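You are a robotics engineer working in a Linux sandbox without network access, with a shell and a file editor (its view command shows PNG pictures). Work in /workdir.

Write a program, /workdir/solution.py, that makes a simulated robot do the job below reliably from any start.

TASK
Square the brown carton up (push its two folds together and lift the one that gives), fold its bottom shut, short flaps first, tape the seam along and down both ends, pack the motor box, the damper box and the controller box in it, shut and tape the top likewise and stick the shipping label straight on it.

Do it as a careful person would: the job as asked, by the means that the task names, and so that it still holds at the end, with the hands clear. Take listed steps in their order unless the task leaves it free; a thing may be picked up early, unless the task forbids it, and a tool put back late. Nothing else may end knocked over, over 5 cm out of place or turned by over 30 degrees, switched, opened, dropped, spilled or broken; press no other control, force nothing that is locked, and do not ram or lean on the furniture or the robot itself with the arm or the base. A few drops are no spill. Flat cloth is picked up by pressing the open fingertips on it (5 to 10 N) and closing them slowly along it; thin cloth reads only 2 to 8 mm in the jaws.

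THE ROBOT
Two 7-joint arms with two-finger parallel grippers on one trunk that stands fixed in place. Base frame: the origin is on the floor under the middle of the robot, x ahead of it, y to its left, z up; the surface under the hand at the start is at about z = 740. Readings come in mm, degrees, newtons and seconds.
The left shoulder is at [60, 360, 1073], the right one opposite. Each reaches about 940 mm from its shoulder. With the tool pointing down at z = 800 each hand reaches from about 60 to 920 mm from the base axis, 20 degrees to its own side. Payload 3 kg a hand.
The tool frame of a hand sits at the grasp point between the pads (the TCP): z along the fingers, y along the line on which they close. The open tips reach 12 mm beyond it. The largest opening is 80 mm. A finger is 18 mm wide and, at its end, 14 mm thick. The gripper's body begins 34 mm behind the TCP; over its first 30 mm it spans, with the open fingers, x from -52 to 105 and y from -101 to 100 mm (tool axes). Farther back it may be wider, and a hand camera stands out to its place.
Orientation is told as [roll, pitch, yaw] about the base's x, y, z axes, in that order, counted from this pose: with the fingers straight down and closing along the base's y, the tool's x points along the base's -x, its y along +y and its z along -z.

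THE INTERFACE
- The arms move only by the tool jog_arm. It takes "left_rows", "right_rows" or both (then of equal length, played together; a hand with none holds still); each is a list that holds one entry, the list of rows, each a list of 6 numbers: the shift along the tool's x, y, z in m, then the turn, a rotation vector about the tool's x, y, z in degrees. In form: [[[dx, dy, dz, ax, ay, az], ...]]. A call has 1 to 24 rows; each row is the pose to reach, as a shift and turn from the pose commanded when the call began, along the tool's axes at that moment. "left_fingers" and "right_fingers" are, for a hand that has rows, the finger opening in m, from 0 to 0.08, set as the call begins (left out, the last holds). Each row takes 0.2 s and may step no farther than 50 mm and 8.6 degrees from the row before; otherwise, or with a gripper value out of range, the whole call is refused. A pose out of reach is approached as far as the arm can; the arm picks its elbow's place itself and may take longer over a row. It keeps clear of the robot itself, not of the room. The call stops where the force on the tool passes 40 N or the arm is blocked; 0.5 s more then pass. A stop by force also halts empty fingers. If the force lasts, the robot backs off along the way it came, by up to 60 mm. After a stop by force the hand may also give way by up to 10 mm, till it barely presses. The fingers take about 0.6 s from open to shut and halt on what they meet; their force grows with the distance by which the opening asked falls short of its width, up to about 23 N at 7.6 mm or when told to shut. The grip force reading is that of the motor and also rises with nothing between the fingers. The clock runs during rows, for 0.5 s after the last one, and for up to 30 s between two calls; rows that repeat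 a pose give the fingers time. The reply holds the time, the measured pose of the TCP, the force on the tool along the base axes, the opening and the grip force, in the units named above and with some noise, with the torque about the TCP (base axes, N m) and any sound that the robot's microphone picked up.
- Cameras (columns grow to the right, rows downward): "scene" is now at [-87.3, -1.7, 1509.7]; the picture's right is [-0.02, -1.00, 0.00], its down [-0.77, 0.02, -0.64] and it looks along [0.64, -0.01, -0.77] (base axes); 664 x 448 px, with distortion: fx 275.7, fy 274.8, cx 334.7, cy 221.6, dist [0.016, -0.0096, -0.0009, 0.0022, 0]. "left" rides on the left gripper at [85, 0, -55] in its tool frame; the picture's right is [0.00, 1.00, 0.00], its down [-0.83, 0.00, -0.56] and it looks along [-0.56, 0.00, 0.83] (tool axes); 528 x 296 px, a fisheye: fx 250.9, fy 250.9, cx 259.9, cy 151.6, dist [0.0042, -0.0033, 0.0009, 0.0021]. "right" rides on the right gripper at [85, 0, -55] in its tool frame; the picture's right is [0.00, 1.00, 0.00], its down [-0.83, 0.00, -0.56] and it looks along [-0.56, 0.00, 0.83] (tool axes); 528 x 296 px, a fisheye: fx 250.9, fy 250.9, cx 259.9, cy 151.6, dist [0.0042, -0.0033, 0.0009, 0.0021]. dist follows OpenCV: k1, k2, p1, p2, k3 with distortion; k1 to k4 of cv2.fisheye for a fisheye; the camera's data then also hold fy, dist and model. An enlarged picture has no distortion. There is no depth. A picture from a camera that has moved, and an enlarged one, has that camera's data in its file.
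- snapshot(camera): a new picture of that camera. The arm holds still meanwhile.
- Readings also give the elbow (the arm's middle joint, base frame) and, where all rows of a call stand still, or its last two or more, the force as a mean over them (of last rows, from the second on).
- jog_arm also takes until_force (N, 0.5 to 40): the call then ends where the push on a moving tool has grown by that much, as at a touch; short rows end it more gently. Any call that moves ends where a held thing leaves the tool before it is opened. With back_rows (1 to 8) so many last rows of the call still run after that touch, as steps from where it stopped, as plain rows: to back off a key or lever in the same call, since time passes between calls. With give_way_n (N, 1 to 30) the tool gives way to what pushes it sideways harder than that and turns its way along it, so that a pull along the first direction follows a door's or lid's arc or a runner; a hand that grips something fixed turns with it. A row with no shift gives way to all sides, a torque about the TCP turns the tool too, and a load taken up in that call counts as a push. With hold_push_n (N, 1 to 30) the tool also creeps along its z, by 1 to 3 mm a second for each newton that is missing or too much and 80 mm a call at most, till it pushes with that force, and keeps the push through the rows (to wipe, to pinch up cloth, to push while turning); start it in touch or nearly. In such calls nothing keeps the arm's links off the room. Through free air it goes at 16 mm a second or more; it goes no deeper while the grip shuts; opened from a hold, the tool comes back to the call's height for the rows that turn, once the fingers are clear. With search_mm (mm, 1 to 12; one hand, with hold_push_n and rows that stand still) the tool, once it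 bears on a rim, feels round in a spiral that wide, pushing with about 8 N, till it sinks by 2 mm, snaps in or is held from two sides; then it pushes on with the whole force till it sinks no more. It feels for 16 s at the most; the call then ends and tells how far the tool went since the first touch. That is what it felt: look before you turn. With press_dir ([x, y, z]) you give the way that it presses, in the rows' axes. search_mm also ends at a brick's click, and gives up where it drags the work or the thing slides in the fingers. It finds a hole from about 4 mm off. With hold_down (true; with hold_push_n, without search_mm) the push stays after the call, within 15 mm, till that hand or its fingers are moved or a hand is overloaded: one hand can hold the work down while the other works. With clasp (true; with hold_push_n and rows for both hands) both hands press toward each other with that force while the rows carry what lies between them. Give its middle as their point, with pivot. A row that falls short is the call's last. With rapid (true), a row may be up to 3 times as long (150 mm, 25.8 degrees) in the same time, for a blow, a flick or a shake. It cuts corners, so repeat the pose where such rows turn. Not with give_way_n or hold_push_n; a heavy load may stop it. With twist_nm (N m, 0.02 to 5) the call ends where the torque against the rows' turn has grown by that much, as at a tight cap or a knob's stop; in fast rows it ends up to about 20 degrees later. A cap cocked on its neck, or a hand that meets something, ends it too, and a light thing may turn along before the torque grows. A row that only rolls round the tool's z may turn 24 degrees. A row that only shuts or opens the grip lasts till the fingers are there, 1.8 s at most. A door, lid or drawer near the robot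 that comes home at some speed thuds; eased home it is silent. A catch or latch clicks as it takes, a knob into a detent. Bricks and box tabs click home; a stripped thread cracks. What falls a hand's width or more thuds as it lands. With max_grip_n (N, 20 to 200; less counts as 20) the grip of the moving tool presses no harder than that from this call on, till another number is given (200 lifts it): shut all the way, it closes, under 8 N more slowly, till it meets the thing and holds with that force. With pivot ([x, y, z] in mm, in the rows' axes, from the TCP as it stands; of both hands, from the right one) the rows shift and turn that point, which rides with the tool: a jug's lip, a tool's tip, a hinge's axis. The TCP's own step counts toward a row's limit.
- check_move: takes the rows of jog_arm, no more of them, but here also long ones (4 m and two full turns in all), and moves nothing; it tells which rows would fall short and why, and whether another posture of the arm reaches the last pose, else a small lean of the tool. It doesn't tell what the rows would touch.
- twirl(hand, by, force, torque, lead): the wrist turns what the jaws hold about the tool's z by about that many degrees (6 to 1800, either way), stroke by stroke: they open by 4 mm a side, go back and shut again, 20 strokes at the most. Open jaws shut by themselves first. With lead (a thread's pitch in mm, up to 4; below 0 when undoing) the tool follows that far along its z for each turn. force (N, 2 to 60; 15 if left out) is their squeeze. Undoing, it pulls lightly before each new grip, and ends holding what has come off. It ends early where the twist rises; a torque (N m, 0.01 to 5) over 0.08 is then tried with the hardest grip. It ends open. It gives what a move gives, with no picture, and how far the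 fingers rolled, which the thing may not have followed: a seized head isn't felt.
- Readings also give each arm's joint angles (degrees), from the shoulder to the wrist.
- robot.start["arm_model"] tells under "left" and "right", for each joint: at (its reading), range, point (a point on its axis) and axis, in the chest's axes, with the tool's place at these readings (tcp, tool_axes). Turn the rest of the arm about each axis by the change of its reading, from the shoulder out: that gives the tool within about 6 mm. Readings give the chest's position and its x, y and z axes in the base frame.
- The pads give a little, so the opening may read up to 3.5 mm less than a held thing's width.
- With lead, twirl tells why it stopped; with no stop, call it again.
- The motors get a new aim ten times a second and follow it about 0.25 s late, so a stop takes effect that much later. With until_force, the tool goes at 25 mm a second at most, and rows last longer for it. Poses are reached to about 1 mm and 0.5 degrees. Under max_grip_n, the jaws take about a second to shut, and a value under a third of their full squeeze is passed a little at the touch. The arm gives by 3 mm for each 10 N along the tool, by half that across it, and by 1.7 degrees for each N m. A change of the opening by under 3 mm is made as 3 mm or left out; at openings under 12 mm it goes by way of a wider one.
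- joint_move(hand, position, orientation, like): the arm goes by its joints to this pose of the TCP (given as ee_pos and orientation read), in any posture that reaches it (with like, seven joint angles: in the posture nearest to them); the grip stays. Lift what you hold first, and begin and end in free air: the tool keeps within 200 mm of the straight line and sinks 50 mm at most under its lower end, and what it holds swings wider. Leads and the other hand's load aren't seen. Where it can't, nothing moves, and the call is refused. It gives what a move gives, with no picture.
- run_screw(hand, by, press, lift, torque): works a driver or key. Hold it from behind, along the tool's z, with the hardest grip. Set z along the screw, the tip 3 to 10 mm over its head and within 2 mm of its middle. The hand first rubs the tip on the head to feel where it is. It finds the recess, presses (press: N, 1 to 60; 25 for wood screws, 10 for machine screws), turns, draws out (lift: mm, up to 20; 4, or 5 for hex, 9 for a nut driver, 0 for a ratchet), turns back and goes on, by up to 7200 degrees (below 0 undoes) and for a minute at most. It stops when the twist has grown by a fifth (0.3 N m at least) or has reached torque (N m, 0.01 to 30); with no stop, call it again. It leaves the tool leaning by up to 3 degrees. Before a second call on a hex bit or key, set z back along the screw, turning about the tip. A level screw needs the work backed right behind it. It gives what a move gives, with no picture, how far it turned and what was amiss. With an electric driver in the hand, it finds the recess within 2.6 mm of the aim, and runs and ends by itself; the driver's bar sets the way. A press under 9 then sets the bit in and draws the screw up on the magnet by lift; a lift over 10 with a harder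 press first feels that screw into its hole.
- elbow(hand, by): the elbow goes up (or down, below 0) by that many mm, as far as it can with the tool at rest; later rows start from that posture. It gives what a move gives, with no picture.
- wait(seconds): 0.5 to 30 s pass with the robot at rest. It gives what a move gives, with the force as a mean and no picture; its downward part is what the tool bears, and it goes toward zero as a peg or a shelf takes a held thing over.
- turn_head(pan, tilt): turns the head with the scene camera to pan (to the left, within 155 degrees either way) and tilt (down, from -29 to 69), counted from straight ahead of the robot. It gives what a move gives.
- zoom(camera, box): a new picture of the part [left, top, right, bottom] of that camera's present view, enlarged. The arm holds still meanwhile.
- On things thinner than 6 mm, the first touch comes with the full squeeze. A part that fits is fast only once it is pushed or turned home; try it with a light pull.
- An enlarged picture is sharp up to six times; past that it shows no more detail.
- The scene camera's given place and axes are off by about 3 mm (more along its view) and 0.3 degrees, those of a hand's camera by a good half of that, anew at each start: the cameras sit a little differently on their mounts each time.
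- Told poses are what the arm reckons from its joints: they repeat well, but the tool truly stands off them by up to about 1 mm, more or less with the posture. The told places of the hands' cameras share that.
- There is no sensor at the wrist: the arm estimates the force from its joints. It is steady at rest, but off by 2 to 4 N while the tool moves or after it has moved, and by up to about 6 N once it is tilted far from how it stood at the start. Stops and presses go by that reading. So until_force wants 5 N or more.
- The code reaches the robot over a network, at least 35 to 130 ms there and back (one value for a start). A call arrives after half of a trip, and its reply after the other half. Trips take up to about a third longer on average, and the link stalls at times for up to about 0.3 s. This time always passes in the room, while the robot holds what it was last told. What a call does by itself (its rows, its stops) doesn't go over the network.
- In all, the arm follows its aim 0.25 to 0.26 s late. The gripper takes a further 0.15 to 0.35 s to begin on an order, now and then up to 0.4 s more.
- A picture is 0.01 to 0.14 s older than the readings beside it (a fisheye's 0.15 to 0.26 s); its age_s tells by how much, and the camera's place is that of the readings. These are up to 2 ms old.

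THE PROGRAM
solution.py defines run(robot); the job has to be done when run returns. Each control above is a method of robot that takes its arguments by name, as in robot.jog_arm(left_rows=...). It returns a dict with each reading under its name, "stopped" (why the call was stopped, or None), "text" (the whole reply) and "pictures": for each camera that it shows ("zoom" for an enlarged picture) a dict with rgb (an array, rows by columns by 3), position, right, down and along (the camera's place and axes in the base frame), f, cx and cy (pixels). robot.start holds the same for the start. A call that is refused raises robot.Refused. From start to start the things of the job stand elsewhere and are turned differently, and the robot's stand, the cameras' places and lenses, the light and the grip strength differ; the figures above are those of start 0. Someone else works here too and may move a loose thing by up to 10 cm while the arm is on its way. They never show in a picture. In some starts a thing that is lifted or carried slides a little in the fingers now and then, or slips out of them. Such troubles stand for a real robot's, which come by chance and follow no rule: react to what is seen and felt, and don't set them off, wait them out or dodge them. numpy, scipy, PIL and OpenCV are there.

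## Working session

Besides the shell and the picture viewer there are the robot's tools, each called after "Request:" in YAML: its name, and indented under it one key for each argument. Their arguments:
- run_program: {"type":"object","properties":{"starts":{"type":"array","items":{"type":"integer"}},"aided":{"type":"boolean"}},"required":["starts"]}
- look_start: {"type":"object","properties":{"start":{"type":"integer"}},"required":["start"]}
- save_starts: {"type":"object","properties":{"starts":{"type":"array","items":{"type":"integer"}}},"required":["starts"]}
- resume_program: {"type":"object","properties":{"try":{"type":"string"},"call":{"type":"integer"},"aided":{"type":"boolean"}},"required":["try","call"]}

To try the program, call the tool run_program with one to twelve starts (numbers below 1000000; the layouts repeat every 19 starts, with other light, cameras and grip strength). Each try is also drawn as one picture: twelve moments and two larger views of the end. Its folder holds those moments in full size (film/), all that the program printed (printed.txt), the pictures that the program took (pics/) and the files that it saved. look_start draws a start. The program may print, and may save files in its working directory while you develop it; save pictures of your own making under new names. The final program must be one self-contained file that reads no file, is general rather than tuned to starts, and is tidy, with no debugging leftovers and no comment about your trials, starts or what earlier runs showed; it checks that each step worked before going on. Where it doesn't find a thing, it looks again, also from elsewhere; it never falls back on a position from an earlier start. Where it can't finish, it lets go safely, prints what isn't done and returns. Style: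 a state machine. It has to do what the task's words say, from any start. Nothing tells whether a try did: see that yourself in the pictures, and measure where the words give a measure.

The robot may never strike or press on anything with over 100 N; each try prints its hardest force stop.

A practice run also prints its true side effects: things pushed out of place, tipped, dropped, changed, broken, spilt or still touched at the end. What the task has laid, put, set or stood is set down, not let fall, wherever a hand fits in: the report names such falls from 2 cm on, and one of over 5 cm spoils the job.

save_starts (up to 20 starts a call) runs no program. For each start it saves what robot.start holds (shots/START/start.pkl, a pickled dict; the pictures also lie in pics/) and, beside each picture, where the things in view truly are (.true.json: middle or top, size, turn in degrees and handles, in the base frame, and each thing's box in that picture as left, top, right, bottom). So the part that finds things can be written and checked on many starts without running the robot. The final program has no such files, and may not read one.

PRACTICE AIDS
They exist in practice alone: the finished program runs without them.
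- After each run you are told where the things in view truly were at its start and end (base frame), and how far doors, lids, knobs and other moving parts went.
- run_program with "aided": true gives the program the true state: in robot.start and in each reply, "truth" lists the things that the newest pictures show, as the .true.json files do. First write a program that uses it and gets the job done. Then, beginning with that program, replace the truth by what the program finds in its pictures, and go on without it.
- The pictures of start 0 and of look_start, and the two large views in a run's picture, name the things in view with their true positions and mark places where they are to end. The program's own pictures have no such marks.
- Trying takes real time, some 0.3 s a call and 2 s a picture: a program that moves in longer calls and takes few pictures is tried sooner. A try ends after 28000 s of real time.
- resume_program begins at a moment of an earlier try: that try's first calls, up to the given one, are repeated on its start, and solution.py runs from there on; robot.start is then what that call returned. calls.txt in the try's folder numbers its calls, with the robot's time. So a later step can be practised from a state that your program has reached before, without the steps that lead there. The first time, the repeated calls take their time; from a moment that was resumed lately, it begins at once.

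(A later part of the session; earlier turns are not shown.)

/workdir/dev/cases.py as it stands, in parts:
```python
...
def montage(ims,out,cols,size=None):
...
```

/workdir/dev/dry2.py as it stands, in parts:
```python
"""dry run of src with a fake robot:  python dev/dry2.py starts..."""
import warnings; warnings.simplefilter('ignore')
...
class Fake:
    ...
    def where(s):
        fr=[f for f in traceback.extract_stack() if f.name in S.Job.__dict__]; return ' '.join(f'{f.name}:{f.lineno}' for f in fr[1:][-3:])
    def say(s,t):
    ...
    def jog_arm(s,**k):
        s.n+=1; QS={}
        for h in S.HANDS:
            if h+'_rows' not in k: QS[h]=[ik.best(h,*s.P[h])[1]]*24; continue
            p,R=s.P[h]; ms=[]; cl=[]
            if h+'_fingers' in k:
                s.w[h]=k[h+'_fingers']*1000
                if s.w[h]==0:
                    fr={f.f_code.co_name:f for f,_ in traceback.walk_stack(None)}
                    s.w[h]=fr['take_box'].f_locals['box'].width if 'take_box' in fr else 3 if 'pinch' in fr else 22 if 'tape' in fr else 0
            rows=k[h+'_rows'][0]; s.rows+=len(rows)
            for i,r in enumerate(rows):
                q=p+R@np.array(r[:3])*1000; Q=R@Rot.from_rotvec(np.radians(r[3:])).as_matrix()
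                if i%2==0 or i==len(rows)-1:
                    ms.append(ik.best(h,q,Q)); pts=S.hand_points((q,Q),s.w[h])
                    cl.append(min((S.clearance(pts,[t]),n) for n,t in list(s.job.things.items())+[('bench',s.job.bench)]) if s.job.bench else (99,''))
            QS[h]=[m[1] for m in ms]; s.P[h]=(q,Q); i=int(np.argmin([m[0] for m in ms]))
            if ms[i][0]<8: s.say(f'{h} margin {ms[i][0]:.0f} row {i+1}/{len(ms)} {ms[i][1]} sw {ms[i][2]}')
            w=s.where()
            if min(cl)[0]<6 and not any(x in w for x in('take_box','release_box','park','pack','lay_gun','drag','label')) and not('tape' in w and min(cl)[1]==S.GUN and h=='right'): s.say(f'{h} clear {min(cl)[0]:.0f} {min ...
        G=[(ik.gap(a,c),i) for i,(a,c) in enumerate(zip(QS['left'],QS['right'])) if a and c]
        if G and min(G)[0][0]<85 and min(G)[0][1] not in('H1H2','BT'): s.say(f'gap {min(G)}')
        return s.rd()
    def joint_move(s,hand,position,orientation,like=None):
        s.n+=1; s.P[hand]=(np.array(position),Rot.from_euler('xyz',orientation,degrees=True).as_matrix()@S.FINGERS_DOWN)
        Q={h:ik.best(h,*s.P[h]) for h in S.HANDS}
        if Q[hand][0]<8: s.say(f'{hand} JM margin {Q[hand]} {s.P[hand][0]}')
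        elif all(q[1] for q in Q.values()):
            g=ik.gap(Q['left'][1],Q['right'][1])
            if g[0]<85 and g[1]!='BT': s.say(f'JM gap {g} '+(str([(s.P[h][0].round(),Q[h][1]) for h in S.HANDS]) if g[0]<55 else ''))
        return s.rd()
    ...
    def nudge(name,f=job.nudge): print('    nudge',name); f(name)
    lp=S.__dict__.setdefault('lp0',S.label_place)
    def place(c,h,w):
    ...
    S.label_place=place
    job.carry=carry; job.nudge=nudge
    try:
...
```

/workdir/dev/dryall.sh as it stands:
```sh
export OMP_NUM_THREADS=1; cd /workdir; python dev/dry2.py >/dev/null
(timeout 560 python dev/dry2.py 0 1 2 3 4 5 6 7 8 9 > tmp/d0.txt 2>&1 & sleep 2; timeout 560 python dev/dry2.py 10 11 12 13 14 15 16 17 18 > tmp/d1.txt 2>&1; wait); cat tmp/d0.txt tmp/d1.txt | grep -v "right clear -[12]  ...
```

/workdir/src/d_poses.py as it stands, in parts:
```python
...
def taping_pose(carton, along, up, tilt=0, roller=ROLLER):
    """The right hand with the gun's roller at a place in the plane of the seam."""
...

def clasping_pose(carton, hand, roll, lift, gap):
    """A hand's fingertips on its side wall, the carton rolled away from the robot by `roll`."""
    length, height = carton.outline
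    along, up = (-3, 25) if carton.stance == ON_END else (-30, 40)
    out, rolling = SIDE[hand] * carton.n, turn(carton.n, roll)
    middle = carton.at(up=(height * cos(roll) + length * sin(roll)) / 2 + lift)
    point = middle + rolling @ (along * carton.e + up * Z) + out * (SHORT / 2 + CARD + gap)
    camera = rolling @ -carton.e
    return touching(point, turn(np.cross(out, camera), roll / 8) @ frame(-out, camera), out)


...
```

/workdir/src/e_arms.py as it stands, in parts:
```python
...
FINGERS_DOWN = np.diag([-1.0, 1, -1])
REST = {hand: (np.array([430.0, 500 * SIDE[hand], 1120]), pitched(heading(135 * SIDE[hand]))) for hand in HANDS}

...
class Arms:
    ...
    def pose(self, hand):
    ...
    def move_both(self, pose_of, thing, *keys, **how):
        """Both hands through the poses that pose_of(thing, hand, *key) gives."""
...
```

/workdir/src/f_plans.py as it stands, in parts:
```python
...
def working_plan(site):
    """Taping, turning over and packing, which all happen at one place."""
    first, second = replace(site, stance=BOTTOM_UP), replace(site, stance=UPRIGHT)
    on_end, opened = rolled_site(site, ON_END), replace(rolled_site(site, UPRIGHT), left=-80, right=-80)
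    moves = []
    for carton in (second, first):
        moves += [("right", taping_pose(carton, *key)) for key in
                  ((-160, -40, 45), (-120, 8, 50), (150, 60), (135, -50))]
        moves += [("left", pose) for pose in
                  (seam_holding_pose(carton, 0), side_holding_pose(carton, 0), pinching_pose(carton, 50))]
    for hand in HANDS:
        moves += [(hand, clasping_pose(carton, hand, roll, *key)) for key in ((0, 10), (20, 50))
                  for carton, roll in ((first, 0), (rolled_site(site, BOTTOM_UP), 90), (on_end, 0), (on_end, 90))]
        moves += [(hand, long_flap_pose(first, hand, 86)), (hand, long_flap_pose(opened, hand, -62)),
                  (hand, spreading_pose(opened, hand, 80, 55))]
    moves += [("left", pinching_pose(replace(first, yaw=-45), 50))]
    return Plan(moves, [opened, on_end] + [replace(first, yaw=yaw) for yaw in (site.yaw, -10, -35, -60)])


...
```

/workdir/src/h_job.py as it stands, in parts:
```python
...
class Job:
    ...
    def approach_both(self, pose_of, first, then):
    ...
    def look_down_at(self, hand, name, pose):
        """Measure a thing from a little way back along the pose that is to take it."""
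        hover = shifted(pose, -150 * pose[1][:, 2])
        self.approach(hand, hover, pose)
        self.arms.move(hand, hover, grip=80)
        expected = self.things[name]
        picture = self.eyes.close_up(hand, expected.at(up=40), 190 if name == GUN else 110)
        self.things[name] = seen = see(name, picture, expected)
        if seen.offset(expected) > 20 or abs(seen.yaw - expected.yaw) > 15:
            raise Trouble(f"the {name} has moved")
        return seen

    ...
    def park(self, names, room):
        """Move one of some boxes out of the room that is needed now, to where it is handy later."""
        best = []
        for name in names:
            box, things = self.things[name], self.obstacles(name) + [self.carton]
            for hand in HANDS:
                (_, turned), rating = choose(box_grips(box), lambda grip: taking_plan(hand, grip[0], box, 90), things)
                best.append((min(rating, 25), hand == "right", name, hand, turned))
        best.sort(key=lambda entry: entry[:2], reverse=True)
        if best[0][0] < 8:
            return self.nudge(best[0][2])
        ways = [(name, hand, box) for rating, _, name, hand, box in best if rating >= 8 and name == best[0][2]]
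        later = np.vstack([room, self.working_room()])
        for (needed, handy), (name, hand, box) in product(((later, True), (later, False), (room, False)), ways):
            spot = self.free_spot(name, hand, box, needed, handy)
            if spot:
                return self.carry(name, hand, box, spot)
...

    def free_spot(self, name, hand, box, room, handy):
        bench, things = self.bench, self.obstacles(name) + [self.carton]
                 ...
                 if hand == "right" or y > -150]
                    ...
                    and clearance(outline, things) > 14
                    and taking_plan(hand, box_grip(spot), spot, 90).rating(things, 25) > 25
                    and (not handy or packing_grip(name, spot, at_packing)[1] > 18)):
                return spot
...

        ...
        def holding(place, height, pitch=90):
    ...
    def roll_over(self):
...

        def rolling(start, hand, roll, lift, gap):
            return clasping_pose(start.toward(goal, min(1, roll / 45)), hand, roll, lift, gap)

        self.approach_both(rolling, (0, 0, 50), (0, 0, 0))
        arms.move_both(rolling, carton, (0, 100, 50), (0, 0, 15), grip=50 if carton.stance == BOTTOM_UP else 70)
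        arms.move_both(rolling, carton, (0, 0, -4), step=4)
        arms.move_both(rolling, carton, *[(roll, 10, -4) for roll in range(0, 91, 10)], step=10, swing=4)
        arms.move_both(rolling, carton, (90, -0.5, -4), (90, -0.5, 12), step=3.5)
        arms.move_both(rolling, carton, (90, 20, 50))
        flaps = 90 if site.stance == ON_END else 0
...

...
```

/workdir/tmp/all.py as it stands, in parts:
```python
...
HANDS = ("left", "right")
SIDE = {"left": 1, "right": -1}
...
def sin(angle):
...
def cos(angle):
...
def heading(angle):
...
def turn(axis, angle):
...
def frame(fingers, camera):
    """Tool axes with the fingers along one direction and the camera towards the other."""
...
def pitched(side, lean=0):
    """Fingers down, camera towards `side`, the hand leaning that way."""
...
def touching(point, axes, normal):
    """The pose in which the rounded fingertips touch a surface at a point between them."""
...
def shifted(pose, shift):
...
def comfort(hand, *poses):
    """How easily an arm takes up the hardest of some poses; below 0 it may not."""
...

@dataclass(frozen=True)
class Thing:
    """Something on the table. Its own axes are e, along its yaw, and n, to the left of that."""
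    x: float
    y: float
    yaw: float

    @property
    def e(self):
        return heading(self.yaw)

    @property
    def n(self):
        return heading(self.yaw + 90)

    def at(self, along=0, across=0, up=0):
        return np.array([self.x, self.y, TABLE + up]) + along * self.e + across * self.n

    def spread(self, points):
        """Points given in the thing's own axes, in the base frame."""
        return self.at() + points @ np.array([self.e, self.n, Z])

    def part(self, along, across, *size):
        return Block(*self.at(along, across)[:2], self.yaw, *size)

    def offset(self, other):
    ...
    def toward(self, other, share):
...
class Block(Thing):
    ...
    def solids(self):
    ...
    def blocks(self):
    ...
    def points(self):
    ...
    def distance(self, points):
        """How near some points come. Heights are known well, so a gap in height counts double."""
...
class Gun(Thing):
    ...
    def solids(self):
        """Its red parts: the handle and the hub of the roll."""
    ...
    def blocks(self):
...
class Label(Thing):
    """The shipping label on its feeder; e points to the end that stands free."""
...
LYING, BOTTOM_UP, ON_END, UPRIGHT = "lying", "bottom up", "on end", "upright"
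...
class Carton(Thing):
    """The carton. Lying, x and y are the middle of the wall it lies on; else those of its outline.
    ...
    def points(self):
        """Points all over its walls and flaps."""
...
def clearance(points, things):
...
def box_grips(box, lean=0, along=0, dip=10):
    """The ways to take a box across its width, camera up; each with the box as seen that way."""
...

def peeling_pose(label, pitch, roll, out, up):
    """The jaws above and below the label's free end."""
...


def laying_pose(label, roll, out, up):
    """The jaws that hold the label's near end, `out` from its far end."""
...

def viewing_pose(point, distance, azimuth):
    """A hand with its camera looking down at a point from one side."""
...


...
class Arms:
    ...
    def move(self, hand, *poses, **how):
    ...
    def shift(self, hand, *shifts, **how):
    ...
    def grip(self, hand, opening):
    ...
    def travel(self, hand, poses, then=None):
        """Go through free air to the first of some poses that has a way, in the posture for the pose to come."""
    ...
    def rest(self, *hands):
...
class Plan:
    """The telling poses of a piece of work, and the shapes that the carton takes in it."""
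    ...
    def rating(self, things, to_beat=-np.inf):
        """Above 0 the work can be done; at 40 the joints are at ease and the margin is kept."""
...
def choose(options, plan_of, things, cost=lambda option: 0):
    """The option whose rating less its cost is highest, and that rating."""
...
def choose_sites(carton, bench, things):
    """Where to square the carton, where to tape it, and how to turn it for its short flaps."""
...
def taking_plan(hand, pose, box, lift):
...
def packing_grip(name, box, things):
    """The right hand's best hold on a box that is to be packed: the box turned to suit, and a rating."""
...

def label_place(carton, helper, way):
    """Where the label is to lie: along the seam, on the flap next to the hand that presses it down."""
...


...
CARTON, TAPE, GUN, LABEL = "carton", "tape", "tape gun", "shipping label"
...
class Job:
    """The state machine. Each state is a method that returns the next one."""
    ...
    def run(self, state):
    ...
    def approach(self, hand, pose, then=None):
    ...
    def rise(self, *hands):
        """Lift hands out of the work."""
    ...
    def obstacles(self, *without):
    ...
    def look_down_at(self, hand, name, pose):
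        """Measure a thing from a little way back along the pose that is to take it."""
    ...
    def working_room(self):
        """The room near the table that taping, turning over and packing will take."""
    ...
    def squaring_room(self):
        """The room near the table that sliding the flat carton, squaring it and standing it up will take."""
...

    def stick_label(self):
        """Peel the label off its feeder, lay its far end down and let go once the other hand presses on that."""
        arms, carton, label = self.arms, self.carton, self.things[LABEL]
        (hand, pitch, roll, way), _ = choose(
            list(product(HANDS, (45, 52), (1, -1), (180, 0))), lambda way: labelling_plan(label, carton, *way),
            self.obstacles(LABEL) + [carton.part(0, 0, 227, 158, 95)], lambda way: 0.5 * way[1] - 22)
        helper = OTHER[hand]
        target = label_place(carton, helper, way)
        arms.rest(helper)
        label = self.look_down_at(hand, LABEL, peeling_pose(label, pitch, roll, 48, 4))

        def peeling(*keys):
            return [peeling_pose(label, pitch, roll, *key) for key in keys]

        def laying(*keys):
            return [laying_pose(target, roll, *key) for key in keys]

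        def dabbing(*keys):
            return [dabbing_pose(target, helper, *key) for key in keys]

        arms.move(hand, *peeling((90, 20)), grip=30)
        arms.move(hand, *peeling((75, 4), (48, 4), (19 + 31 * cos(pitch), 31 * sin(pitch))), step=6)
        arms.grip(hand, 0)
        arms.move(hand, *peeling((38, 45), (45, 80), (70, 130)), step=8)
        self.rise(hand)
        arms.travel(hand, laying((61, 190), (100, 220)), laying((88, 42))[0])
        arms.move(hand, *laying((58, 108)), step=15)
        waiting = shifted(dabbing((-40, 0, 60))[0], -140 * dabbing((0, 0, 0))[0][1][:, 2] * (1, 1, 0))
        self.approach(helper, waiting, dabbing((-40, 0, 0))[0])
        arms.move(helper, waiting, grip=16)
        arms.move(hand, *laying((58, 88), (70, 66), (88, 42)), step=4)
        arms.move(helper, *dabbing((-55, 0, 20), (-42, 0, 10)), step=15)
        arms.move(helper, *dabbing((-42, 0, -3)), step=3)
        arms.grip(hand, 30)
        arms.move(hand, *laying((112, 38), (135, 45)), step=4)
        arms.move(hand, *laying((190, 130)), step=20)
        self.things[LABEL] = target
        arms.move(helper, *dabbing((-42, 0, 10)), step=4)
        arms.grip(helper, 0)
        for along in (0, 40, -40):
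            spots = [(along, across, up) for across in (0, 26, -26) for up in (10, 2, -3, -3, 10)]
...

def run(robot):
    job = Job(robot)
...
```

```bash
cd /workdir; cat > tmp/lab2.py <<'E'
import sys; sys.path.insert(0,'dev')
from cases import *
import ik,re
from itertools import product
def sl(p,roll,s): return p[0],p[1]@S.turn(S.Y,-roll*s)
for (x,y),yaw in product(((835,100),(785,150),(735,200),(685,250),(590,-40),(840,-40)),(145,180,220)):
    lab=S.Label(x,y,yaw); out=f'{x},{y},{yaw}'
    for roll in (1,-1):
        out+=f' | r{roll:+d} '+' ; '.join(','.join(f'{S.comfort("right",*[sl(S.peeling_pose(lab,p,roll,*k),roll,s) for k in ((48,4),(80,14),(70,130))]):.0f}' for s in(0,15,30,45)) for p in(45,52))
    print(out)
p=sl(S.peeling_pose(S.Label(0,0,180),45,1,0,0),1,30); print(-p[1][:,2])
for site in ((630,-280,5),(567,-120,25),(506,-180,20),(535,-280,15)):
    c=S.Carton(*site,S.UPRIGHT); print(site,[[round(S.comfort('right',*[sl(S.laying_pose(S.label_place(c,'left',0),roll,*k),roll,s) for k in ((61,150),(125,40))])) for s in (0,15,30,45)] for roll in (1,-1)])
E
python tmp/lab2.py
```

```text
835,100,145 | r+1 -100,-100,23,20 ; -100,-100,24,18 | r-1 -100,-100,23,20 ; -100,-100,24,18
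835,100,180 | r+1 31,22,14,28 ; 30,27,18,26 | r-1 20,19,14,28 ; 10,13,18,26
835,100,220 | r+1 17,32,28,-100 ; 23,32,24,-100 | r-1 17,32,28,-100 ; 23,32,24,-100
785,150,145 | r+1 -100,0,27,27 ; -100,-1,28,23 | r-1 -100,0,27,27 ; -100,-1,28,23
785,150,180 | r+1 33,22,14,27 ; 33,28,14,29 | r-1 26,22,14,27 ; 16,15,14,29
785,150,220 | r+1 16,26,34,25 ; 22,33,33,20 | r-1 14,29,34,25 ; 19,33,33,20
735,200,145 | r+1 -100,-100,28,29 ; -100,-100,29,27 | r-1 -100,-100,28,29 ; -100,-100,29,27
735,200,180 | r+1 34,29,18,23 ; 34,31,14,25 | r-1 29,29,18,23 ; 20,22,14,25
735,200,220 | r+1 19,23,32,32 ; 24,29,37,31 | r-1 11,23,37,32 ; 16,29,37,31
685,250,145 | r+1 -100,-100,26,29 ; -100,-100,27,28 | r-1 -100,-100,26,29 ; -100,-100,27,28
685,250,180 | r+1 33,35,23,16 ; 33,33,17,20 | r-1 32,35,23,17 ; 24,27,17,20
685,250,220 | r+1 23,24,27,33 ; 23,24,38,34 | r-1 8,24,36,35 ; 13,24,38,34
590,-40,145 | r+1 44,44,38,11 ; 44,43,38,8 | r-1 44,44,40,11 ; 44,43,39,8
590,-40,180 | r+1 36,19,-5,6 ; 34,28,7,11 | r-1 36,19,-5,15 ; 34,28,7,22
590,-40,220 | r+1 8,9,-4,17 ; 23,9,12,26 | r-1 12,33,37,43 ; 23,26,39,44
840,-40,145 | r+1 34,39,35,17 ; 34,39,31,19 | r-1 34,39,35,17 ; 34,39,31,19
840,-40,180 | r+1 36,23,25,21 ; 34,21,28,33 | r-1 26,22,26,41 ; 12,13,28,40
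840,-40,220 | r+1 13,26,35,29 ; 25,36,38,24 | r-1 27,35,39,29 ; 25,42,38,24
[-0.6 -0.5  0.6]
(630, -280, 5) [[26, 25, 25, 23], [33, 30, 31, 34]]
(567, -120, 25) [[29, 28, 26, 23], [41, 40, 41, 44]]
(506, -180, 20) [[32, 28, 24, 20], [44, 44, 44, 44]]
(535, -280, 15) [[36, 33, 28, 22], [44, 44, 44, 44]]
```

```bash
cd /workdir; python - <<'E'
p='src/d_poses.py'; s=open(p).read()
a=s.index('def peeling_pose'); b=s.index('def viewing_pose')
s=s[:a]+'''@dataclass(frozen=True)
class Pinch:
    """How the right hand takes the label: its pitch, its camera's side and its slew in the label's plane."""
    pitch: float
    side: int
    slew: float


def peeling_pose(label, pinch, out, up):
    """The jaws above and below the label's free end."""
    axes = frame(-label.e * cos(pinch.pitch) - Z * sin(pinch.pitch), pinch.side * label.n)
    return label.at(out, 0, label.up + up), axes @ turn(Y, -pinch.side * pinch.slew)


def laying_pose(label, pinch, out, up):
    """The jaws that hold the label by one end, `out` from where its other end is to lie."""
    return peeling_pose(label, replace(pinch, pitch=55), out - 57, up)


def dabbing_pose(label, along, across, up):
    """The left fingertips on the label, leaning away from the right hand."""
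    return touching(label.at(along, across, label.up + up), pitched(heading(label.yaw + 135), 37), Z)


'''+s[b:]
open(p,'w').write(s)
p='src/f_plans.py'; s=open(p).read()
s=s[:s.index('def label_place')]+'''def choose_pinch(label, things):
    def plan(pinch):
        keys = (48, 4), (90, 20), (70, 130)
        return Plan([("right", peeling_pose(label, pinch, *key)) for key in keys], opening=30, margin=15)

    options = [Pinch(pitch, *way) for pitch in (45, 52, 60) for way in ((1, 0), (-1, 0), (-1, 30))]
    return choose(options, plan, things, lambda pinch: 0.8 * (pinch.pitch - 45) + 0.5 * pinch.slew)[0]
'''
open(p,'w').write(s)
p='src/h_job.py'; s=open(p).read()
a=s.index('    def stick_label(self):'); b=s.index('def run(robot):')
s=s[:a]+'''    def stick_label(self):
        """Peel the label off its feeder, lay one end down and let go once the left hand presses on that."""
        arms, carton = self.arms, self.carton
        pinch = choose_pinch(self.things[LABEL], self.obstacles(LABEL) + [carton])
        target = Label(*carton.at(0, 35)[:2], carton.yaw, carton.rim + 1.7)
        arms.rest("left")
        label = self.look_down_at("right", LABEL, peeling_pose(self.things[LABEL], pinch, 48, 4))

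        def peeling(*keys):
            return [peeling_pose(label, pinch, *key) for key in keys]

        def laying(*keys):
            return [laying_pose(target, pinch, *key) for key in keys]

        def dabbing(*keys):
            return [dabbing_pose(target, *key) for key in keys]

        arms.move("right", *peeling((90, 20)), grip=30)
        arms.move("right", *peeling((75, 4), (48, 4), (19 + 31 * cos(pinch.pitch), 31 * sin(pinch.pitch))), step=6)
        arms.grip("right", 0)
        arms.move("right", *peeling((38, 45), (45, 80), (70, 130)), step=8)
        self.rise("right")
        arms.travel("right", laying((61, 190), (100, 220)), *laying((88, 42)))
        self.approach("left", *dabbing((-170, 150, 60), (-42, 0, 0)))
        arms.move("left", *dabbing((-130, 80, 50)), grip=16)
        arms.move("right", *laying((58, 108)), step=15)
        arms.move("right", *laying((58, 88), (70, 66), (88, 42)), step=4)
        arms.move("left", *dabbing((-60, 10, 20), (-42, 0, 10)), step=15)
        arms.move("left", *dabbing((-42, 0, -3)), step=3)
        arms.grip("right", 30)
        arms.move("right", *laying((112, 38), (135, 45)), step=4)
        arms.shift("right", 70 * Z, 150 * Z - 200 * target.n)
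        self.things[LABEL] = target
        arms.move("left", *dabbing((-42, 0, 12)), step=4)
        arms.rest("right")
        arms.grip("left", 0)
        for along in (0, 40, -40):
            arms.move("left", *dabbing(*product([along], (0, 26, -26), (12, 3, -3, -3, 12))), step=15)
        self.rise("left")
        self.done.add("stick the label on")
        return None


'''+s[b:]
open(p,'w').write(s)
p='dev/dry2.py'; s=open(p).read()
s=s.replace("for f in fr[1:][-3:])","for f in (fr[:1]+fr[1:][-1:]))")
a=s.index("    lp=S.__dict__"); b=s.index("    job.carry=carry;")
s=s[:a]+"    cp=S.__dict__.setdefault('cp0',S.choose_pinch)\n    def pin(*a): r=cp(*a); print('   ',r); return r\n    S.choose_pinch=pin\n"+s[b:]
s=s.replace("min(G)[0][0]<85","min(G)[0][0]<40").replace("g[0]<85","g[0]<40").replace("+(str([(s.P[h][0].round(),Q[h][1]) for h in S.HANDS]) if g[0]<55 else '')","+str([s.P[h][0].round() for h in S.HANDS])")
open(p,'w').write(s)
E
bash dev/dryall.sh; grep -v "carry\|Pinch(pitch=45, side=1, slew=0" tmp/d.txt | cut -c1-150; grep -n "" tmp/all.py | sed -n '1,2p' >/dev/null
```

```text
== 0
    stick_label:1582 gap ((32, 'AB', 'H1H2'), 4)
    stick_label:1583 gap ((33, 'AB', 'H1H2'), 0)
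    stick_label:1586 right margin -99 row 5/5 None sw None
== 1
    tape:1461 right clear 1 bench
    roll_over:1492 approach:1060 left JM margin (-11.56158310794602, [-39, 70, 89, 152, -11, -45, 26], 70) [ 429.7  -58.  1110.3]
    roll_over:1493 left margin -18 row 2/4 [-30, 73, 68, 148, -32, -51, 34] sw 70
    fold_short_flaps:1400 right clear 5 bench
    tape:1451 right clear 0 bench
    tape:1452 right clear 4 bench
    stick_label:1582 gap ((36, 'AB', 'H1H2'), 4)
    stick_label:1583 gap ((36, 'AB', 'H1H2'), 0)
    stick_label:1584 gap ((36, 'AB', 'H1H2'), 0)
    stick_label:1585 gap ((36, 'AB', 'H1H2'), 0)
== 2
    slow survey 17
    roll_over:1492 approach:1060 left JM margin (-10.402222476189216, [-27, 70, 86, 140, -10, -43, 26], 70) [ 456.4 -118.  1110.3]
    roll_over:1493 left margin -16 row 2/4 [-21, 74, 68, 136, -29, -49, 36] sw 69
    stick_label:1582 gap ((25, 'AB', 'H1H2'), 4)
    stick_label:1583 gap ((25, 'AB', 'H1H2'), 0)
    stick_label:1584 gap ((34, 'AB', 'H1H2'), 0)
== 3
    stand_carton:1358 left margin -99 row 11/13 None sw None
    tape:1449 right margin -99 row 11/13 None sw None
    stick_label:1582 gap ((38, 'AB', 'H1H2'), 4)
    stick_label:1583 gap ((38, 'AB', 'H1H2'), 0)
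    stick_label:1584 gap ((39, 'AB', 'H1H2'), 0)
== 4
    pack:1528 approach:1060 right JM margin (6.335317961390343, [63, 57, 1, 36, -15, 114, -29], 1) [ 415.1  227.2 1019.7]
    pack:1528 look_down_at:1143 right margin -99 row 2/2 None sw None
    stick_label:1582 gap ((34, 'AB', 'H1H2'), 4)
    stick_label:1583 gap ((32, 'AB', 'H1H2'), 1)
    stick_label:1586 right margin -99 row 4/5 None sw None
== 5
    stick_label:1582 gap ((35, 'AB', 'H1H2'), 4)
    stick_label:1583 gap ((36, 'AB', 'H1H2'), 1)
    stick_label:1585 gap ((39, 'AB', 'H1H2'), 0)
== 6
    nudge controller box
    stand_carton:1358 left margin -99 row 13/13 None sw None
    tape:1449 right margin -99 row 11/13 None sw None
    stick_label:1582 gap ((35, 'AB', 'H1H2'), 4)
    stick_label:1586 right margin -99 row 3/5 None sw None
== 7
    roll_over:1496 left clear 5 shipping label
    pack:1528 approach:1060 JM gap (22, 'H1H2', 'WA') [([ 430.,  500., 1120.]), ([ 468.,  272., 1020.])]
    pack:1528 look_down_at:1143 right margin -99 row 2/2 None sw None
    stick_label:1582 gap ((28, 'AB', 'H1H2'), 4)
    stick_label:1583 gap ((29, 'AB', 'H1H2'), 1)
    stick_label:1584 gap ((33, 'FW', 'UE'), 0)
    stick_label:1585 gap ((30, 'FW', 'EF'), 0)
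== 8
    stand_carton:1358 left margin -99 row 11/13 None sw None
    stand_carton:1360 left margin 7 row 1/3 [45, 63, -3, 36, 1, 66, 8] sw -3
    tape:1449 right margin -99 row 9/13 None sw None
    Pinch(pitch=45, side=-1, slew=30)
    stick_label:1584 gap ((15, 'AB', 'H1H2'), 0)
    stick_label:1585 gap ((26, 'AB', 'H1H2'), 0)
== 9
    nudge controller box
    roll_over:1493 left margin -13 row 1/4 [-45, 70, 81, 154, -21, -46, 31] sw 70
    stick_label:1582 gap ((33, 'AB', 'H1H2'), 4)
    stick_label:1583 gap ((32, 'AB', 'H1H2'), 0)
== 10
    stick_label:1583 gap ((34, 'AB', 'H1H2'), 0)
== 11
    square:1306 left clear 0 controller box
    stand_carton:1358 left margin -99 row 11/13 None sw None
    nudge controller box
    tape:1449 right margin -99 row 13/13 None sw None
    nudge damper box
    pack:1528 approach:1060 right JM margin (6.071935135245874, [46, 57, 1, 36, -2, 106, -4], 1) [ 556.6  156.7 1019. ]
    stick_label:1582 gap ((30, 'AB', 'H1H2'), 4)
    stick_label:1583 gap ((29, 'AB', 'H1H2'), 0)
    stick_label:1584 gap ((30, 'AB', 'H1H2'), 0)
    stick_label:1585 gap ((32, 'AB', 'H1H2'), 0)
    stick_label:1586 right margin 8 row 5/5 [0, 54, -3, 38, -9, 121, 70] sw -2
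== 12
    nudge controller box
    Pinch(pitch=45, side=-1, slew=30)
    stick_label:1582 gap ((16, 'AB', 'H1H2'), 4)
== 13
    nudge controller box
    stand_carton:1358 left margin -99 row 12/13 None sw None
    tape:1449 right margin 6 row 13/13 [-18, 57, 5, 36, 45, 127, 43] sw 5
    stick_label:1582 gap ((38, 'AB', 'H1H2'), 4)
    stick_label:1583 gap ((38, 'AB', 'H1H2'), 0)
    stick_label:1584 gap ((39, 'AB', 'H1H2'), 0)
== 14
    nudge controller box
    stand_carton:1358 left margin 7 row 6/6 [43, 63, 3, 36, -5, 66, 10] sw 2
    stand_carton:1360 left margin 7 row 1/3 [43, 63, 3, 37, -5, 65, 10] sw 2
    tape:1449 right margin -99 row 10/13 None sw None
    pack:1536 right margin 6 row 8/13 [-6, 60, 0, 36, 16, 110, 32] sw 0
    pack:1528 look_down_at:1143 right margin -99 row 3/3 None sw None
    pack:1528 take_box:1157 right margin 5 row 1/2 [26, 71, 0, 34, -18, 85, -60] sw 0
    stick_label:1582 gap ((27, 'AB', 'H1H2'), 4)
    stick_label:1583 gap ((33, 'AB', 'H1H2'), 0)
    stick_label:1586 right margin -99 row 4/5 None sw None
== 15
    nudge controller box
    tape:1449 right margin 6 row 13/13 [-13, 58, 5, 36, 45, 128, 42] sw 4
    stick_label:1582 gap ((30, 'AB', 'H1H2'), 4)
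    stick_label:1583 gap ((30, 'AB', 'H1H2'), 0)
== 16
    pack:1528 approach:1060 JM gap (28, 'H1H2', 'WA') [([ 430.,  500., 1120.]), ([ 394.,  231., 1020.])]
    pack:1528 look_down_at:1143 right margin -99 row 1/3 None sw None
    pack:1528 take_box:1157 right margin -99 row 1/2 None sw None
    stick_label:1582 gap ((29, 'AB', 'H1H2'), 4)
    stick_label:1583 gap ((34, 'AB', 'H1H2'), 1)
    stick_label:1584 gap ((36, 'AB', 'H1H2'), 0)
== 17
    slow survey 17
    stand_carton:1346 left clear 1 bench
    stand_carton:1347 left clear 5 bench
    stick_label:1582 gap ((33, 'AB', 'H1H2'), 4)
    stick_label:1583 gap ((32, 'AB', 'H1H2'), 1)
    stick_label:1584 gap ((38, 'AB', 'H1H2'), 0)
== 18
    slow survey 18
   TROUBLE clear_table Trouble('there is no free place for the controller box')
```

```bash
cd /workdir; for n in 1358 1449 1492 1493 1528 1536 1306; do sed -n "${n}p" tmp/all.py; done; grep -n "carry\|==" tmp/d.txt | cut -d: -f2 | tr '\n' ' ' | sed 's/== /\n/g; s/  */ /g; s/clear_table carry//g'
```

```text
        arms.move("left", holding(lying, 110, 0), *[holding(lying, 170, pitch) for pitch in (15, 40, 65)],
        arms.move("right", shifted(grip, 60 * Z), shifted(grip, 200 * Z), taping_pose(carton, 150, 60),
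        self.approach_both(rolling, (0, 0, 50), (0, 0, 0))
        arms.move_both(rolling, carton, (0, 100, 50), (0, 0, 15), grip=50 if carton.stance == BOTTOM_UP else 70)
        grip = self.take_box("right", name, box, berth.hold)
        arms.move("right", lifted, *swinging("right", lifted, over), step=30)
            arms.glide(left=[backing_pose(carton, shear) for shear, _ in keys], right=raising(*keys), step=7)

0  mot r 436,66,-10 -> 727,-348,180 clear_table  dam r 429,164,29 -> 757,-528,0 
1  mot r 488,56,5 -> 381,240,0 clear_table  dam r 441,167,35 -> 501,-555,90 
2  mot r 395,-21,-89 -> 358,38,-90 clear_table  dam r 545,-29,-150 -> 643,-37,-90 
3  con r 579,-68,-105 -> 511,-606,-90 clear_table 
4  mot r 558,91,-10 -> 428,166,0 clear_table  con l 571,240,25 -> 593,241,45 clear_table clear_table 
5  mot r 487,-45,40 -> 683,119,45 clear_table  dam r 477,50,-48 -> 458,-571,-45 
6  mot r 601,-18,-78 -> 688,103,-90 clear_table  dam r 585,79,-100 -> 538,73,-90 clear_table  con r 641,-8,-90 -> 523,-527,-90 
7  mot r 551,136,15 -> 540,235,-45 clear_table  con r 435,158,15 -> 495,-485,90 
8 
9  mot r 505,66,148 -> 800,-472,180 clear_table  dam r 451,221,-70 -> 500,-397,0  con r 540,166,-90 -> 530,218,-135 clear_table 
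10  mot r 476,1,-15 -> 572,153,-45 clear_table  dam r 389,153,78 -> 482,-522,135 
11 
12  mot l 385,-161,10 -> 370,-21,0 clear_table 
13  con l 614,-52,70 -> 616,49,180 clear_table stand_carton carry mot r 490,-39,-80 -> 796,-116,-90 stand_carton 
14  mot r 570,-35,-132 -> 810,-410,-90 clear_table  dam r 613,76,-85 -> 645,100,-45 clear_table  con r 771,-105,122 -> 780,-110,-90 
15  mot r 507,-22,170 -> 508,-463,180 clear_table  con r 561,32,-88 -> 643,77,180 
16  mot r 479,96,52 -> 431,214,-90 clear_table  con r 581,79,135 -> 611,124,135 clear_table 
17  mot r 641,-124,135 -> 510,90,135 clear_table  con r 463,-68,-105 -> 405,-30,180 
18  mot r 328,94,-40 -> 456,246,-45 clear_table  dam r 358,198,55 -> 621,-549,90 
```

```bash
cd /workdir; python - <<'E'
p='src/h_job.py'; s=open(p).read()
def rep(a,b,n=1):
    global s
    assert s.count(a)==n,(a,s.count(a)); s=s.replace(a,b)
rep('''        arms.move("left", holding(lying, 110, 0), *[holding(lying, 170, pitch) for pitch in (15, 40, 65)],
                  holding(lying, 150), holding(site, 140), step=18, swing=5)
''','''        tipping = [holding(lying.toward(site, pitch / 70), 170, pitch) for pitch in (15, 40, 70)]
        arms.move("left", holding(lying, 110, 0), *tipping, holding(site, 150), holding(site, 140), step=18, swing=5)
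''')
rep('''        arms.move("right", shifted(grip, 60 * Z), shifted(grip, 200 * Z), taping_pose(carton, 150, 60),
                  step=25, swing=5)
''','''        arms.move("right", shifted(grip, 60 * Z), shifted(grip, 200 * Z),
                  shifted(taping_pose(carton, 70, 50), -130 * carton.n), taping_pose(carton, 150, 40), step=25, swing=5)
''')
rep('''        def rolling(start, hand, roll, lift, gap):
            return clasping_pose(start.toward(goal, min(1, roll / 45)), hand, roll, lift, gap)

        self.approach_both(rolling, (0, 0, 50), (0, 0, 0))
        arms.move_both(rolling, carton, (0, 100, 50), (0, 0, 15), grip=50 if carton.stance == BOTTOM_UP else 70)
''','''        def rolling(start, hand, roll, *key):
            return clasping_pose(start.toward(goal, min(1, roll / 45)), hand, roll, *key)

        self.approach_both(rolling, (0, 0, 50, 35), (0, 0, 0))
        arms.move_both(rolling, carton, (0, 60, 50, 25), (0, 0, 15), grip=50 if carton.stance == BOTTOM_UP else 70)
''')
rep('''        arms.move_both(rolling, carton, (90, 20, 50))''','''        arms.move_both(rolling, carton, (90, 20, 50))''')
rep('''        """Measure a thing from a little way back along the pose that is to take it."""
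        hover = shifted(pose, -150 * pose[1][:, 2])''','''        """Measure a thing from above the pose that is to take it."""
        hover = shifted(pose, 150 * Z)''')
rep('''arms.shift("right", 70 * Z, 150 * Z - 200 * target.n)''','''arms.shift("right", 60 * Z, 120 * Z - 160 * target.n - 80 * target.e)''')
open(p,'w').write(s)
p='src/d_poses.py'; s=open(p).read()
rep('def clasping_pose(carton, hand, roll, lift, gap):','def clasping_pose(carton, hand, roll, lift, gap, dip=0):')
rep('''    return touching(point, turn(np.cross(out, camera), roll / 8) @ frame(-out, camera), out)''','''    fingers = -out * cos(dip) - Z * sin(dip)
    return touching(point, turn(np.cross(out, camera), roll / 8) @ frame(fingers, camera), out)''')
open(p,'w').write(s)
p='src/e_arms.py'; s=open(p).read()
rep('''REST = {hand: (np.array([430.0, 500 * SIDE[hand], 1120]), pitched(heading(135 * SIDE[hand]))) for hand in HANDS}''','''REST = {"left": (np.array([390.0, 600, 1120]), pitched(heading(150))),
        "right": (np.array([430.0, -500, 1120]), pitched(heading(-135)))}''')
open(p,'w').write(s)
p='src/f_plans.py'; s=open(p).read()
rep("(150, 60), (135, -50))]","(150, 40), (135, -50))]")
rep("keys = (48, 4), (90, 20), (70, 130)","keys = (48, 4), (90, 20), (48, 150)")
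open(p,'w').write(s)
E
cat dev/parkmap.py
```

```text
import sys; sys.path.insert(0,'/workdir/dev')
from cases import *
from multiprocessing import Pool
L=eval(open('/workdir/tmp/layouts.txt').read(),S.__dict__)
def one(n):
    D=L[n]; job=S.Job.__new__(S.Job); job.bench=b=D['bench']; job.carton=D['carton']; job.things=dict(D['things'])
    job.squaring_site,job.folding_site,job.taping_site=S.choose_sites(job.carton,b,job.obstacles(*S.BOX_SIZES))
    busy=job.busy_points(); im=np.full((480,660,3),255,np.uint8); px=lambda p:(int((420-p[1])*.55),int((1080-p[0])*.55))
    fixed=job.obstacles(*S.BOX_SIZES)+[S.replace(S.rolled_site(job.taping_site,S.UPRIGHT),left=-40,right=-40)]
    for x in np.arange(b.front+45,900,25):
        for y in np.arange(b.left+30,-640,-25):
            bs=[S.Block(x,y,yaw,90,52,30) for yaw in(0,45,90,135)]
            bs=[q for q in bs if S.clearance(busy,[q])>15 and S.clearance(q.solids()[0],fixed)>10]
            if not bs: continue
            ok=max(S.packing_grip('controller box',q,fixed)[1] for q in bs)>12
            cv2.circle(im,px((x,y)),5,(0,200,0) if ok else (255,180,0),-1)
    for p in busy: cv2.circle(im,px(p),1,(255,0,0) if p[2]<740+55 else (255,200,200),-1)
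    for t in job.obstacles()+[job.carton,job.squaring_site,job.taping_site]:
        for k in t.blocks(): cv2.polylines(im,[cv2.convexHull(np.array([px(p) for p in k.solids()[0]]))],True,(0,0,255) if t is job.carton else (0,0,0))
    cv2.line(im,px((b.front,b.left)),px((b.front,b.left-910)),(0,0,0)); cv2.putText(im,str(n),(5,20),0,.7,(255,0,255),2)
    return im
if __name__=='__main__': montage(Pool(2).map(one,[int(a) for a in sys.argv[1:]]),'/workdir/tmp/m.png',3)
```

```bash
cd /workdir; cat > dev/parkmap.py <<'E'
import sys; sys.path.insert(0,'/workdir/dev')
from cases import *
from multiprocessing import Pool
L=eval(open('/workdir/tmp/layouts.txt').read(),S.__dict__)
def one(n):
    D=L[n]; job=S.Job.__new__(S.Job); job.bench=b=D['bench']; job.carton=D['carton']; job.things=dict(D['things'])
    job.squaring_site,job.folding_site,job.taping_site=S.choose_sites(job.carton,b,job.obstacles(*S.BOX_SIZES))
    im=np.full((480,660,3),255,np.uint8); px=lambda p:(int((420-p[1])*.55),int((1080-p[0])*.55))
    sq,wk=job.squaring_room(),job.working_room()
    fixed=job.obstacles(*S.BOX_SIZES)
    for x in np.arange(b.front+40,b.front+420,20):
        for y in np.arange(b.left-30,b.left-880,-20):
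            bs=[S.Block(x,y,yaw,90,52,30) for yaw in(0,45,90,135)]
            bs=[q for q in bs if q.distance(sq)>22 and S.clearance(q.points(),fixed+[job.carton])>14 and q.points()[:,0].min()>b.front+10]
            if not bs: continue
            ok=max(S.choose(S.box_grips(q),lambda g:S.taking_plan(h,g[0],q,90),fixed+[job.carton])[1] for q in bs for h in S.HANDS)>25
            cv2.circle(im,px((x,y)),4,((0,200,0) if any(q.distance(wk)>22 for q in bs) else (0,200,255)) if ok else (255,180,0),-1)
    for pts,c in((sq,(255,0,0)),(wk,(200,0,200))):
        for p in pts: cv2.circle(im,px(p),1,c if p[2]<740+40 else (255,200,200),-1)
    for t in job.obstacles()+[job.carton,job.squaring_site,job.taping_site]:
        for k in t.blocks(): cv2.polylines(im,[cv2.convexHull(np.array([px(p) for p in k.solids()[0]]))],True,(0,0,255) if t is job.carton else (0,0,0))
    cv2.line(im,px((b.front,b.left)),px((b.front,b.left-910)),(0,0,0)); cv2.putText(im,str(n),(5,20),0,.7,(255,0,255),2)
    return im
if __name__=='__main__': montage(Pool(2).map(one,[int(a) for a in sys.argv[1:]]),'/workdir/tmp/m.png',2)
E
OMP_NUM_THREADS=1 python dev/parkmap.py 18 0 1 7
```

```text
(no output)
```

View /workdir/tmp/m.png

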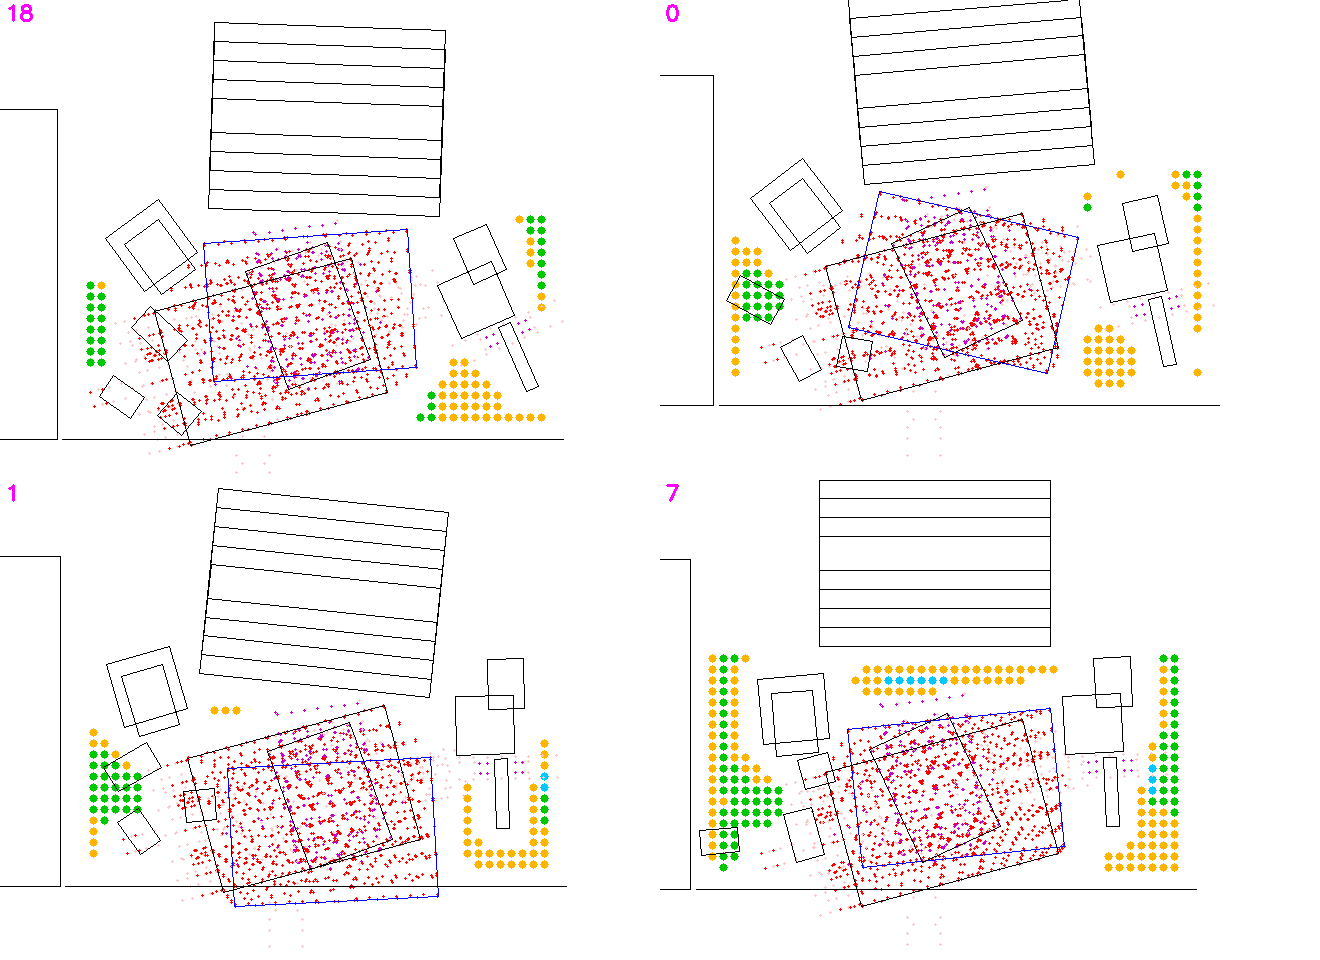

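```bash
cd /workdir; python - <<'E'
p='src/h_job.py'; s=open(p).read()
def rep(a,b,n=1):
    global s
    assert s.count(a)==n,(a,s.count(a)); s=s.replace(a,b)
rep('''        for (needed, handy), (name, hand, box) in product(((later, True), (later, False), (room, False)), ways):
            spot = self.free_spot(name, hand, box, needed, handy)
''','''        demands = (later, 25, True), (later, 10, True), (later, 10, False), (room, 10, False)
        for demand, (name, hand, box) in product(demands, ways):
            spot = self.free_spot(name, hand, box, *demand)
''')
rep("def free_spot(self, name, hand, box, room, handy):","def free_spot(self, name, hand, box, room, least, handy):")
rep('''.rating(things, 25) > 25
                    and (not handy or packing_grip(name, spot, at_packing)[1] > 18)):''','''.rating(things, least) > least
                    and (not handy or packing_grip(name, spot, at_packing)[1] > min(least, 18))):''')
open(p,'w').write(s)
E
bash dev/dryall.sh; grep -v "carry\|Pinch(pitch=45, side=1, slew=0\|gap (([23][0-9]" tmp/d.txt | cut -c1-150;  grep "carry\|==" tmp/d.txt | tr '\n' ' ' | sed 's/== /\n/g; s/  */ /g; s/clear_table carry//g'
```

```text
== 0
    roll_over:1496 left margin -8 row 3/5 [-37, 73, 68, 147, -10, -41, 19] sw 69
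== 1
    tape:1464 right clear 1 bench
    roll_over:1496 left margin -12 row 3/5 [-27, 73, 68, 147, -8, -45, 19] sw 69
    fold_short_flaps:1403 right clear 5 bench
    tape:1454 right clear 0 bench
    tape:1455 right clear 4 bench
== 2
    slow survey 16
    stand_carton:1362 left clear -41 bench
    roll_over:1496 left margin -16 row 4/5 [-11, 82, 57, 124, -35, -49, 37] sw 69
== 3
    stand_carton:1362 left margin -99 row 12/13 None sw None
    tape:1452 right margin -99 row 10/13 None sw None
== 4
== 5
    stand_carton:1362 left clear -27 bench
== 6
    nudge controller box
    tape:1452 right margin -99 row 11/13 None sw None
== 7
    roll_over:1496 left margin -13 row 3/5 [-43, 71, 67, 158, -13, -46, 19] sw 70
    roll_over:1499 left clear 5 shipping label
== 8
    stand_carton:1362 left margin -99 row 10/13 None sw None
    stand_carton:1363 left margin 7 row 1/3 [45, 63, -3, 36, 1, 66, 8] sw -3
    tape:1452 right margin -99 row 9/13 None sw None
    Pinch(pitch=45, side=-1, slew=30)
    stick_label:1587 gap ((15, 'AB', 'H1H2'), 0)
== 9
    nudge controller box
    roll_over:1496 left margin -11 row 3/5 [-36, 72, 68, 149, -10, -44, 19] sw 69
== 10
    stand_carton:1362 left clear -39 bench
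== 11
    square:1309 left clear 0 controller box
    stand_carton:1362 left margin -99 row 12/13 None sw None
    nudge controller box
    tape:1452 right margin -99 row 12/13 None sw None
    nudge damper box
== 12
    nudge controller box
    Pinch(pitch=45, side=-1, slew=30)
    stick_label:1587 gap ((12, 'AB', 'H1H2'), 0)
    stick_label:1588 gap ((18, 'AB', 'H1H2'), 0)
== 13
    nudge controller box
    stand_carton:1362 left margin -99 row 12/13 None sw None
    tape:1452 right margin -99 row 12/13 None sw None
== 14
    nudge controller box
    stand_carton:1362 left margin -99 row 11/13 None sw None
    stand_carton:1363 left margin 7 row 1/3 [43, 63, 3, 37, -5, 65, 10] sw 2
    tape:1452 right margin -99 row 10/13 None sw None
    pack:1539 right margin 6 row 8/13 [-6, 60, 0, 36, 16, 110, 32] sw 0
== 15
    nudge controller box
    tape:1452 right margin -99 row 13/13 None sw None
== 16
    stand_carton:1362 left clear 4 bench
== 17
    slow survey 16
    stand_carton:1349 left clear 1 bench
    stand_carton:1350 left clear 5 bench
    stand_carton:1362 left clear -41 bench
== 18
    slow survey 15
    slow clear_table 29
    square:1311 left margin 3 row 5/5 [7, -50, 0, 171, 11, 56, -74] sw 0
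    tape:1464 right margin 7 row 2/13 [-24, -14, 7, 167, 56, 107, -29] sw -2
    tape:1464 right clear 1 bench
    tape:1454 right clear 4 bench

0  mot r 436,66,-10 -> 727,-348,180 clear_table:1272 carry:1212 right clear 3 motor box  dam r 429,164,29 -> 757,-528,0 
1  mot r 488,56,5 -> 381,240,0 clear_table:1272 carry:1212 right clear 3 motor box  dam r 441,167,35 -> 501,-555,90 
2  mot r 395,-21,-89 -> 358,38,-90 clear_table:1272 carry:1212 right clear 3 motor box  dam r 545,-29,-150 -> 643,-37,-90 
3  con r 579,-68,-105 -> 511,-606,-90 clear_table:1272 carry:1212 right clear 3 controller box 
4  mot r 558,91,-10 -> 428,166,0 clear_table:1272 carry:1212 right clear 3 motor box  con l 571,240,25 -> 593,241,45 clear_table:1272 carry:1212 left clear 3 controller box clear_table:1272 carry:1213 left clear -13 controller box 
5  mot r 487,-45,40 -> 683,119,45 clear_table:1272 carry:1212 right clear 3 motor box  dam r 477,50,-48 -> 458,-571,-45 
6  mot r 601,-18,-78 -> 688,103,-90 clear_table:1272 carry:1212 right clear 3 motor box  dam r 585,79,-100 -> 538,73,-90 clear_table:1272 carry:1213 right clear -14 damper box  con r 641,-8,-90 -> 523,-527,-90 
7  mot r 551,136,15 -> 540,235,-45 clear_table:1272 carry:1212 right clear 3 motor box  con r 435,158,15 -> 495,-485,90 
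8 
9  mot r 505,66,148 -> 800,-472,180 clear_table:1272 carry:1212 right clear 3 motor box  dam r 451,221,-70 -> 500,-397,0  con r 540,166,-90 -> 530,218,-135 clear_table:1272 carry:1213 right clear -18 controller box 
10  mot r 476,1,-15 -> 572,153,-45 clear_table:1272 carry:1212 right clear 3 motor box  dam r 389,153,78 -> 482,-522,135 
11 
12  mot l 385,-161,10 -> 370,-21,0 clear_table:1272 carry:1212 left clear 3 motor box 
13  con l 614,-52,70 -> 616,49,180 clear_table:1272 carry:1212 left clear 3 controller box stand_carton carry mot r 490,-39,-80 -> 796,-116,-90 stand_carton:1345 carry:1212 right clear 3 motor box 
14  mot r 570,-35,-132 -> 810,-410,-90 clear_table:1272 carry:1212 right clear 3 motor box  dam r 613,76,-85 -> 645,100,-45 clear_table:1272 carry:1213 right clear -22 damper box  con r 771,-105,122 -> 780,-110,-90 
15  mot r 507,-22,170 -> 508,-463,180 clear_table:1272 carry:1212 right clear 3 motor box  con r 561,32,-88 -> 643,77,180 
16  mot r 479,96,52 -> 431,214,-90 clear_table:1272 carry:1212 right clear 3 motor box  con r 581,79,135 -> 611,124,135 clear_table:1272 carry:1213 right clear -13 controller box 
17  mot r 641,-124,135 -> 510,90,135 clear_table:1272 carry:1212 right clear 3 motor box  con r 463,-68,-105 -> 405,-30,180 
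18  mot r 328,94,-40 -> 456,246,-45 clear_table:1272 carry:1212 right clear 3 motor box  dam r 358,198,55 -> 621,-549,90  con r 473,131,48 -> 411,-444,135 clear_table:1272 carry:1213 right clear 5 tape gun stand_carton carry con r 411,-444,135 -> 321,6,90 stand_carton:1345 carry:1212 right clear 3 controller box 
```

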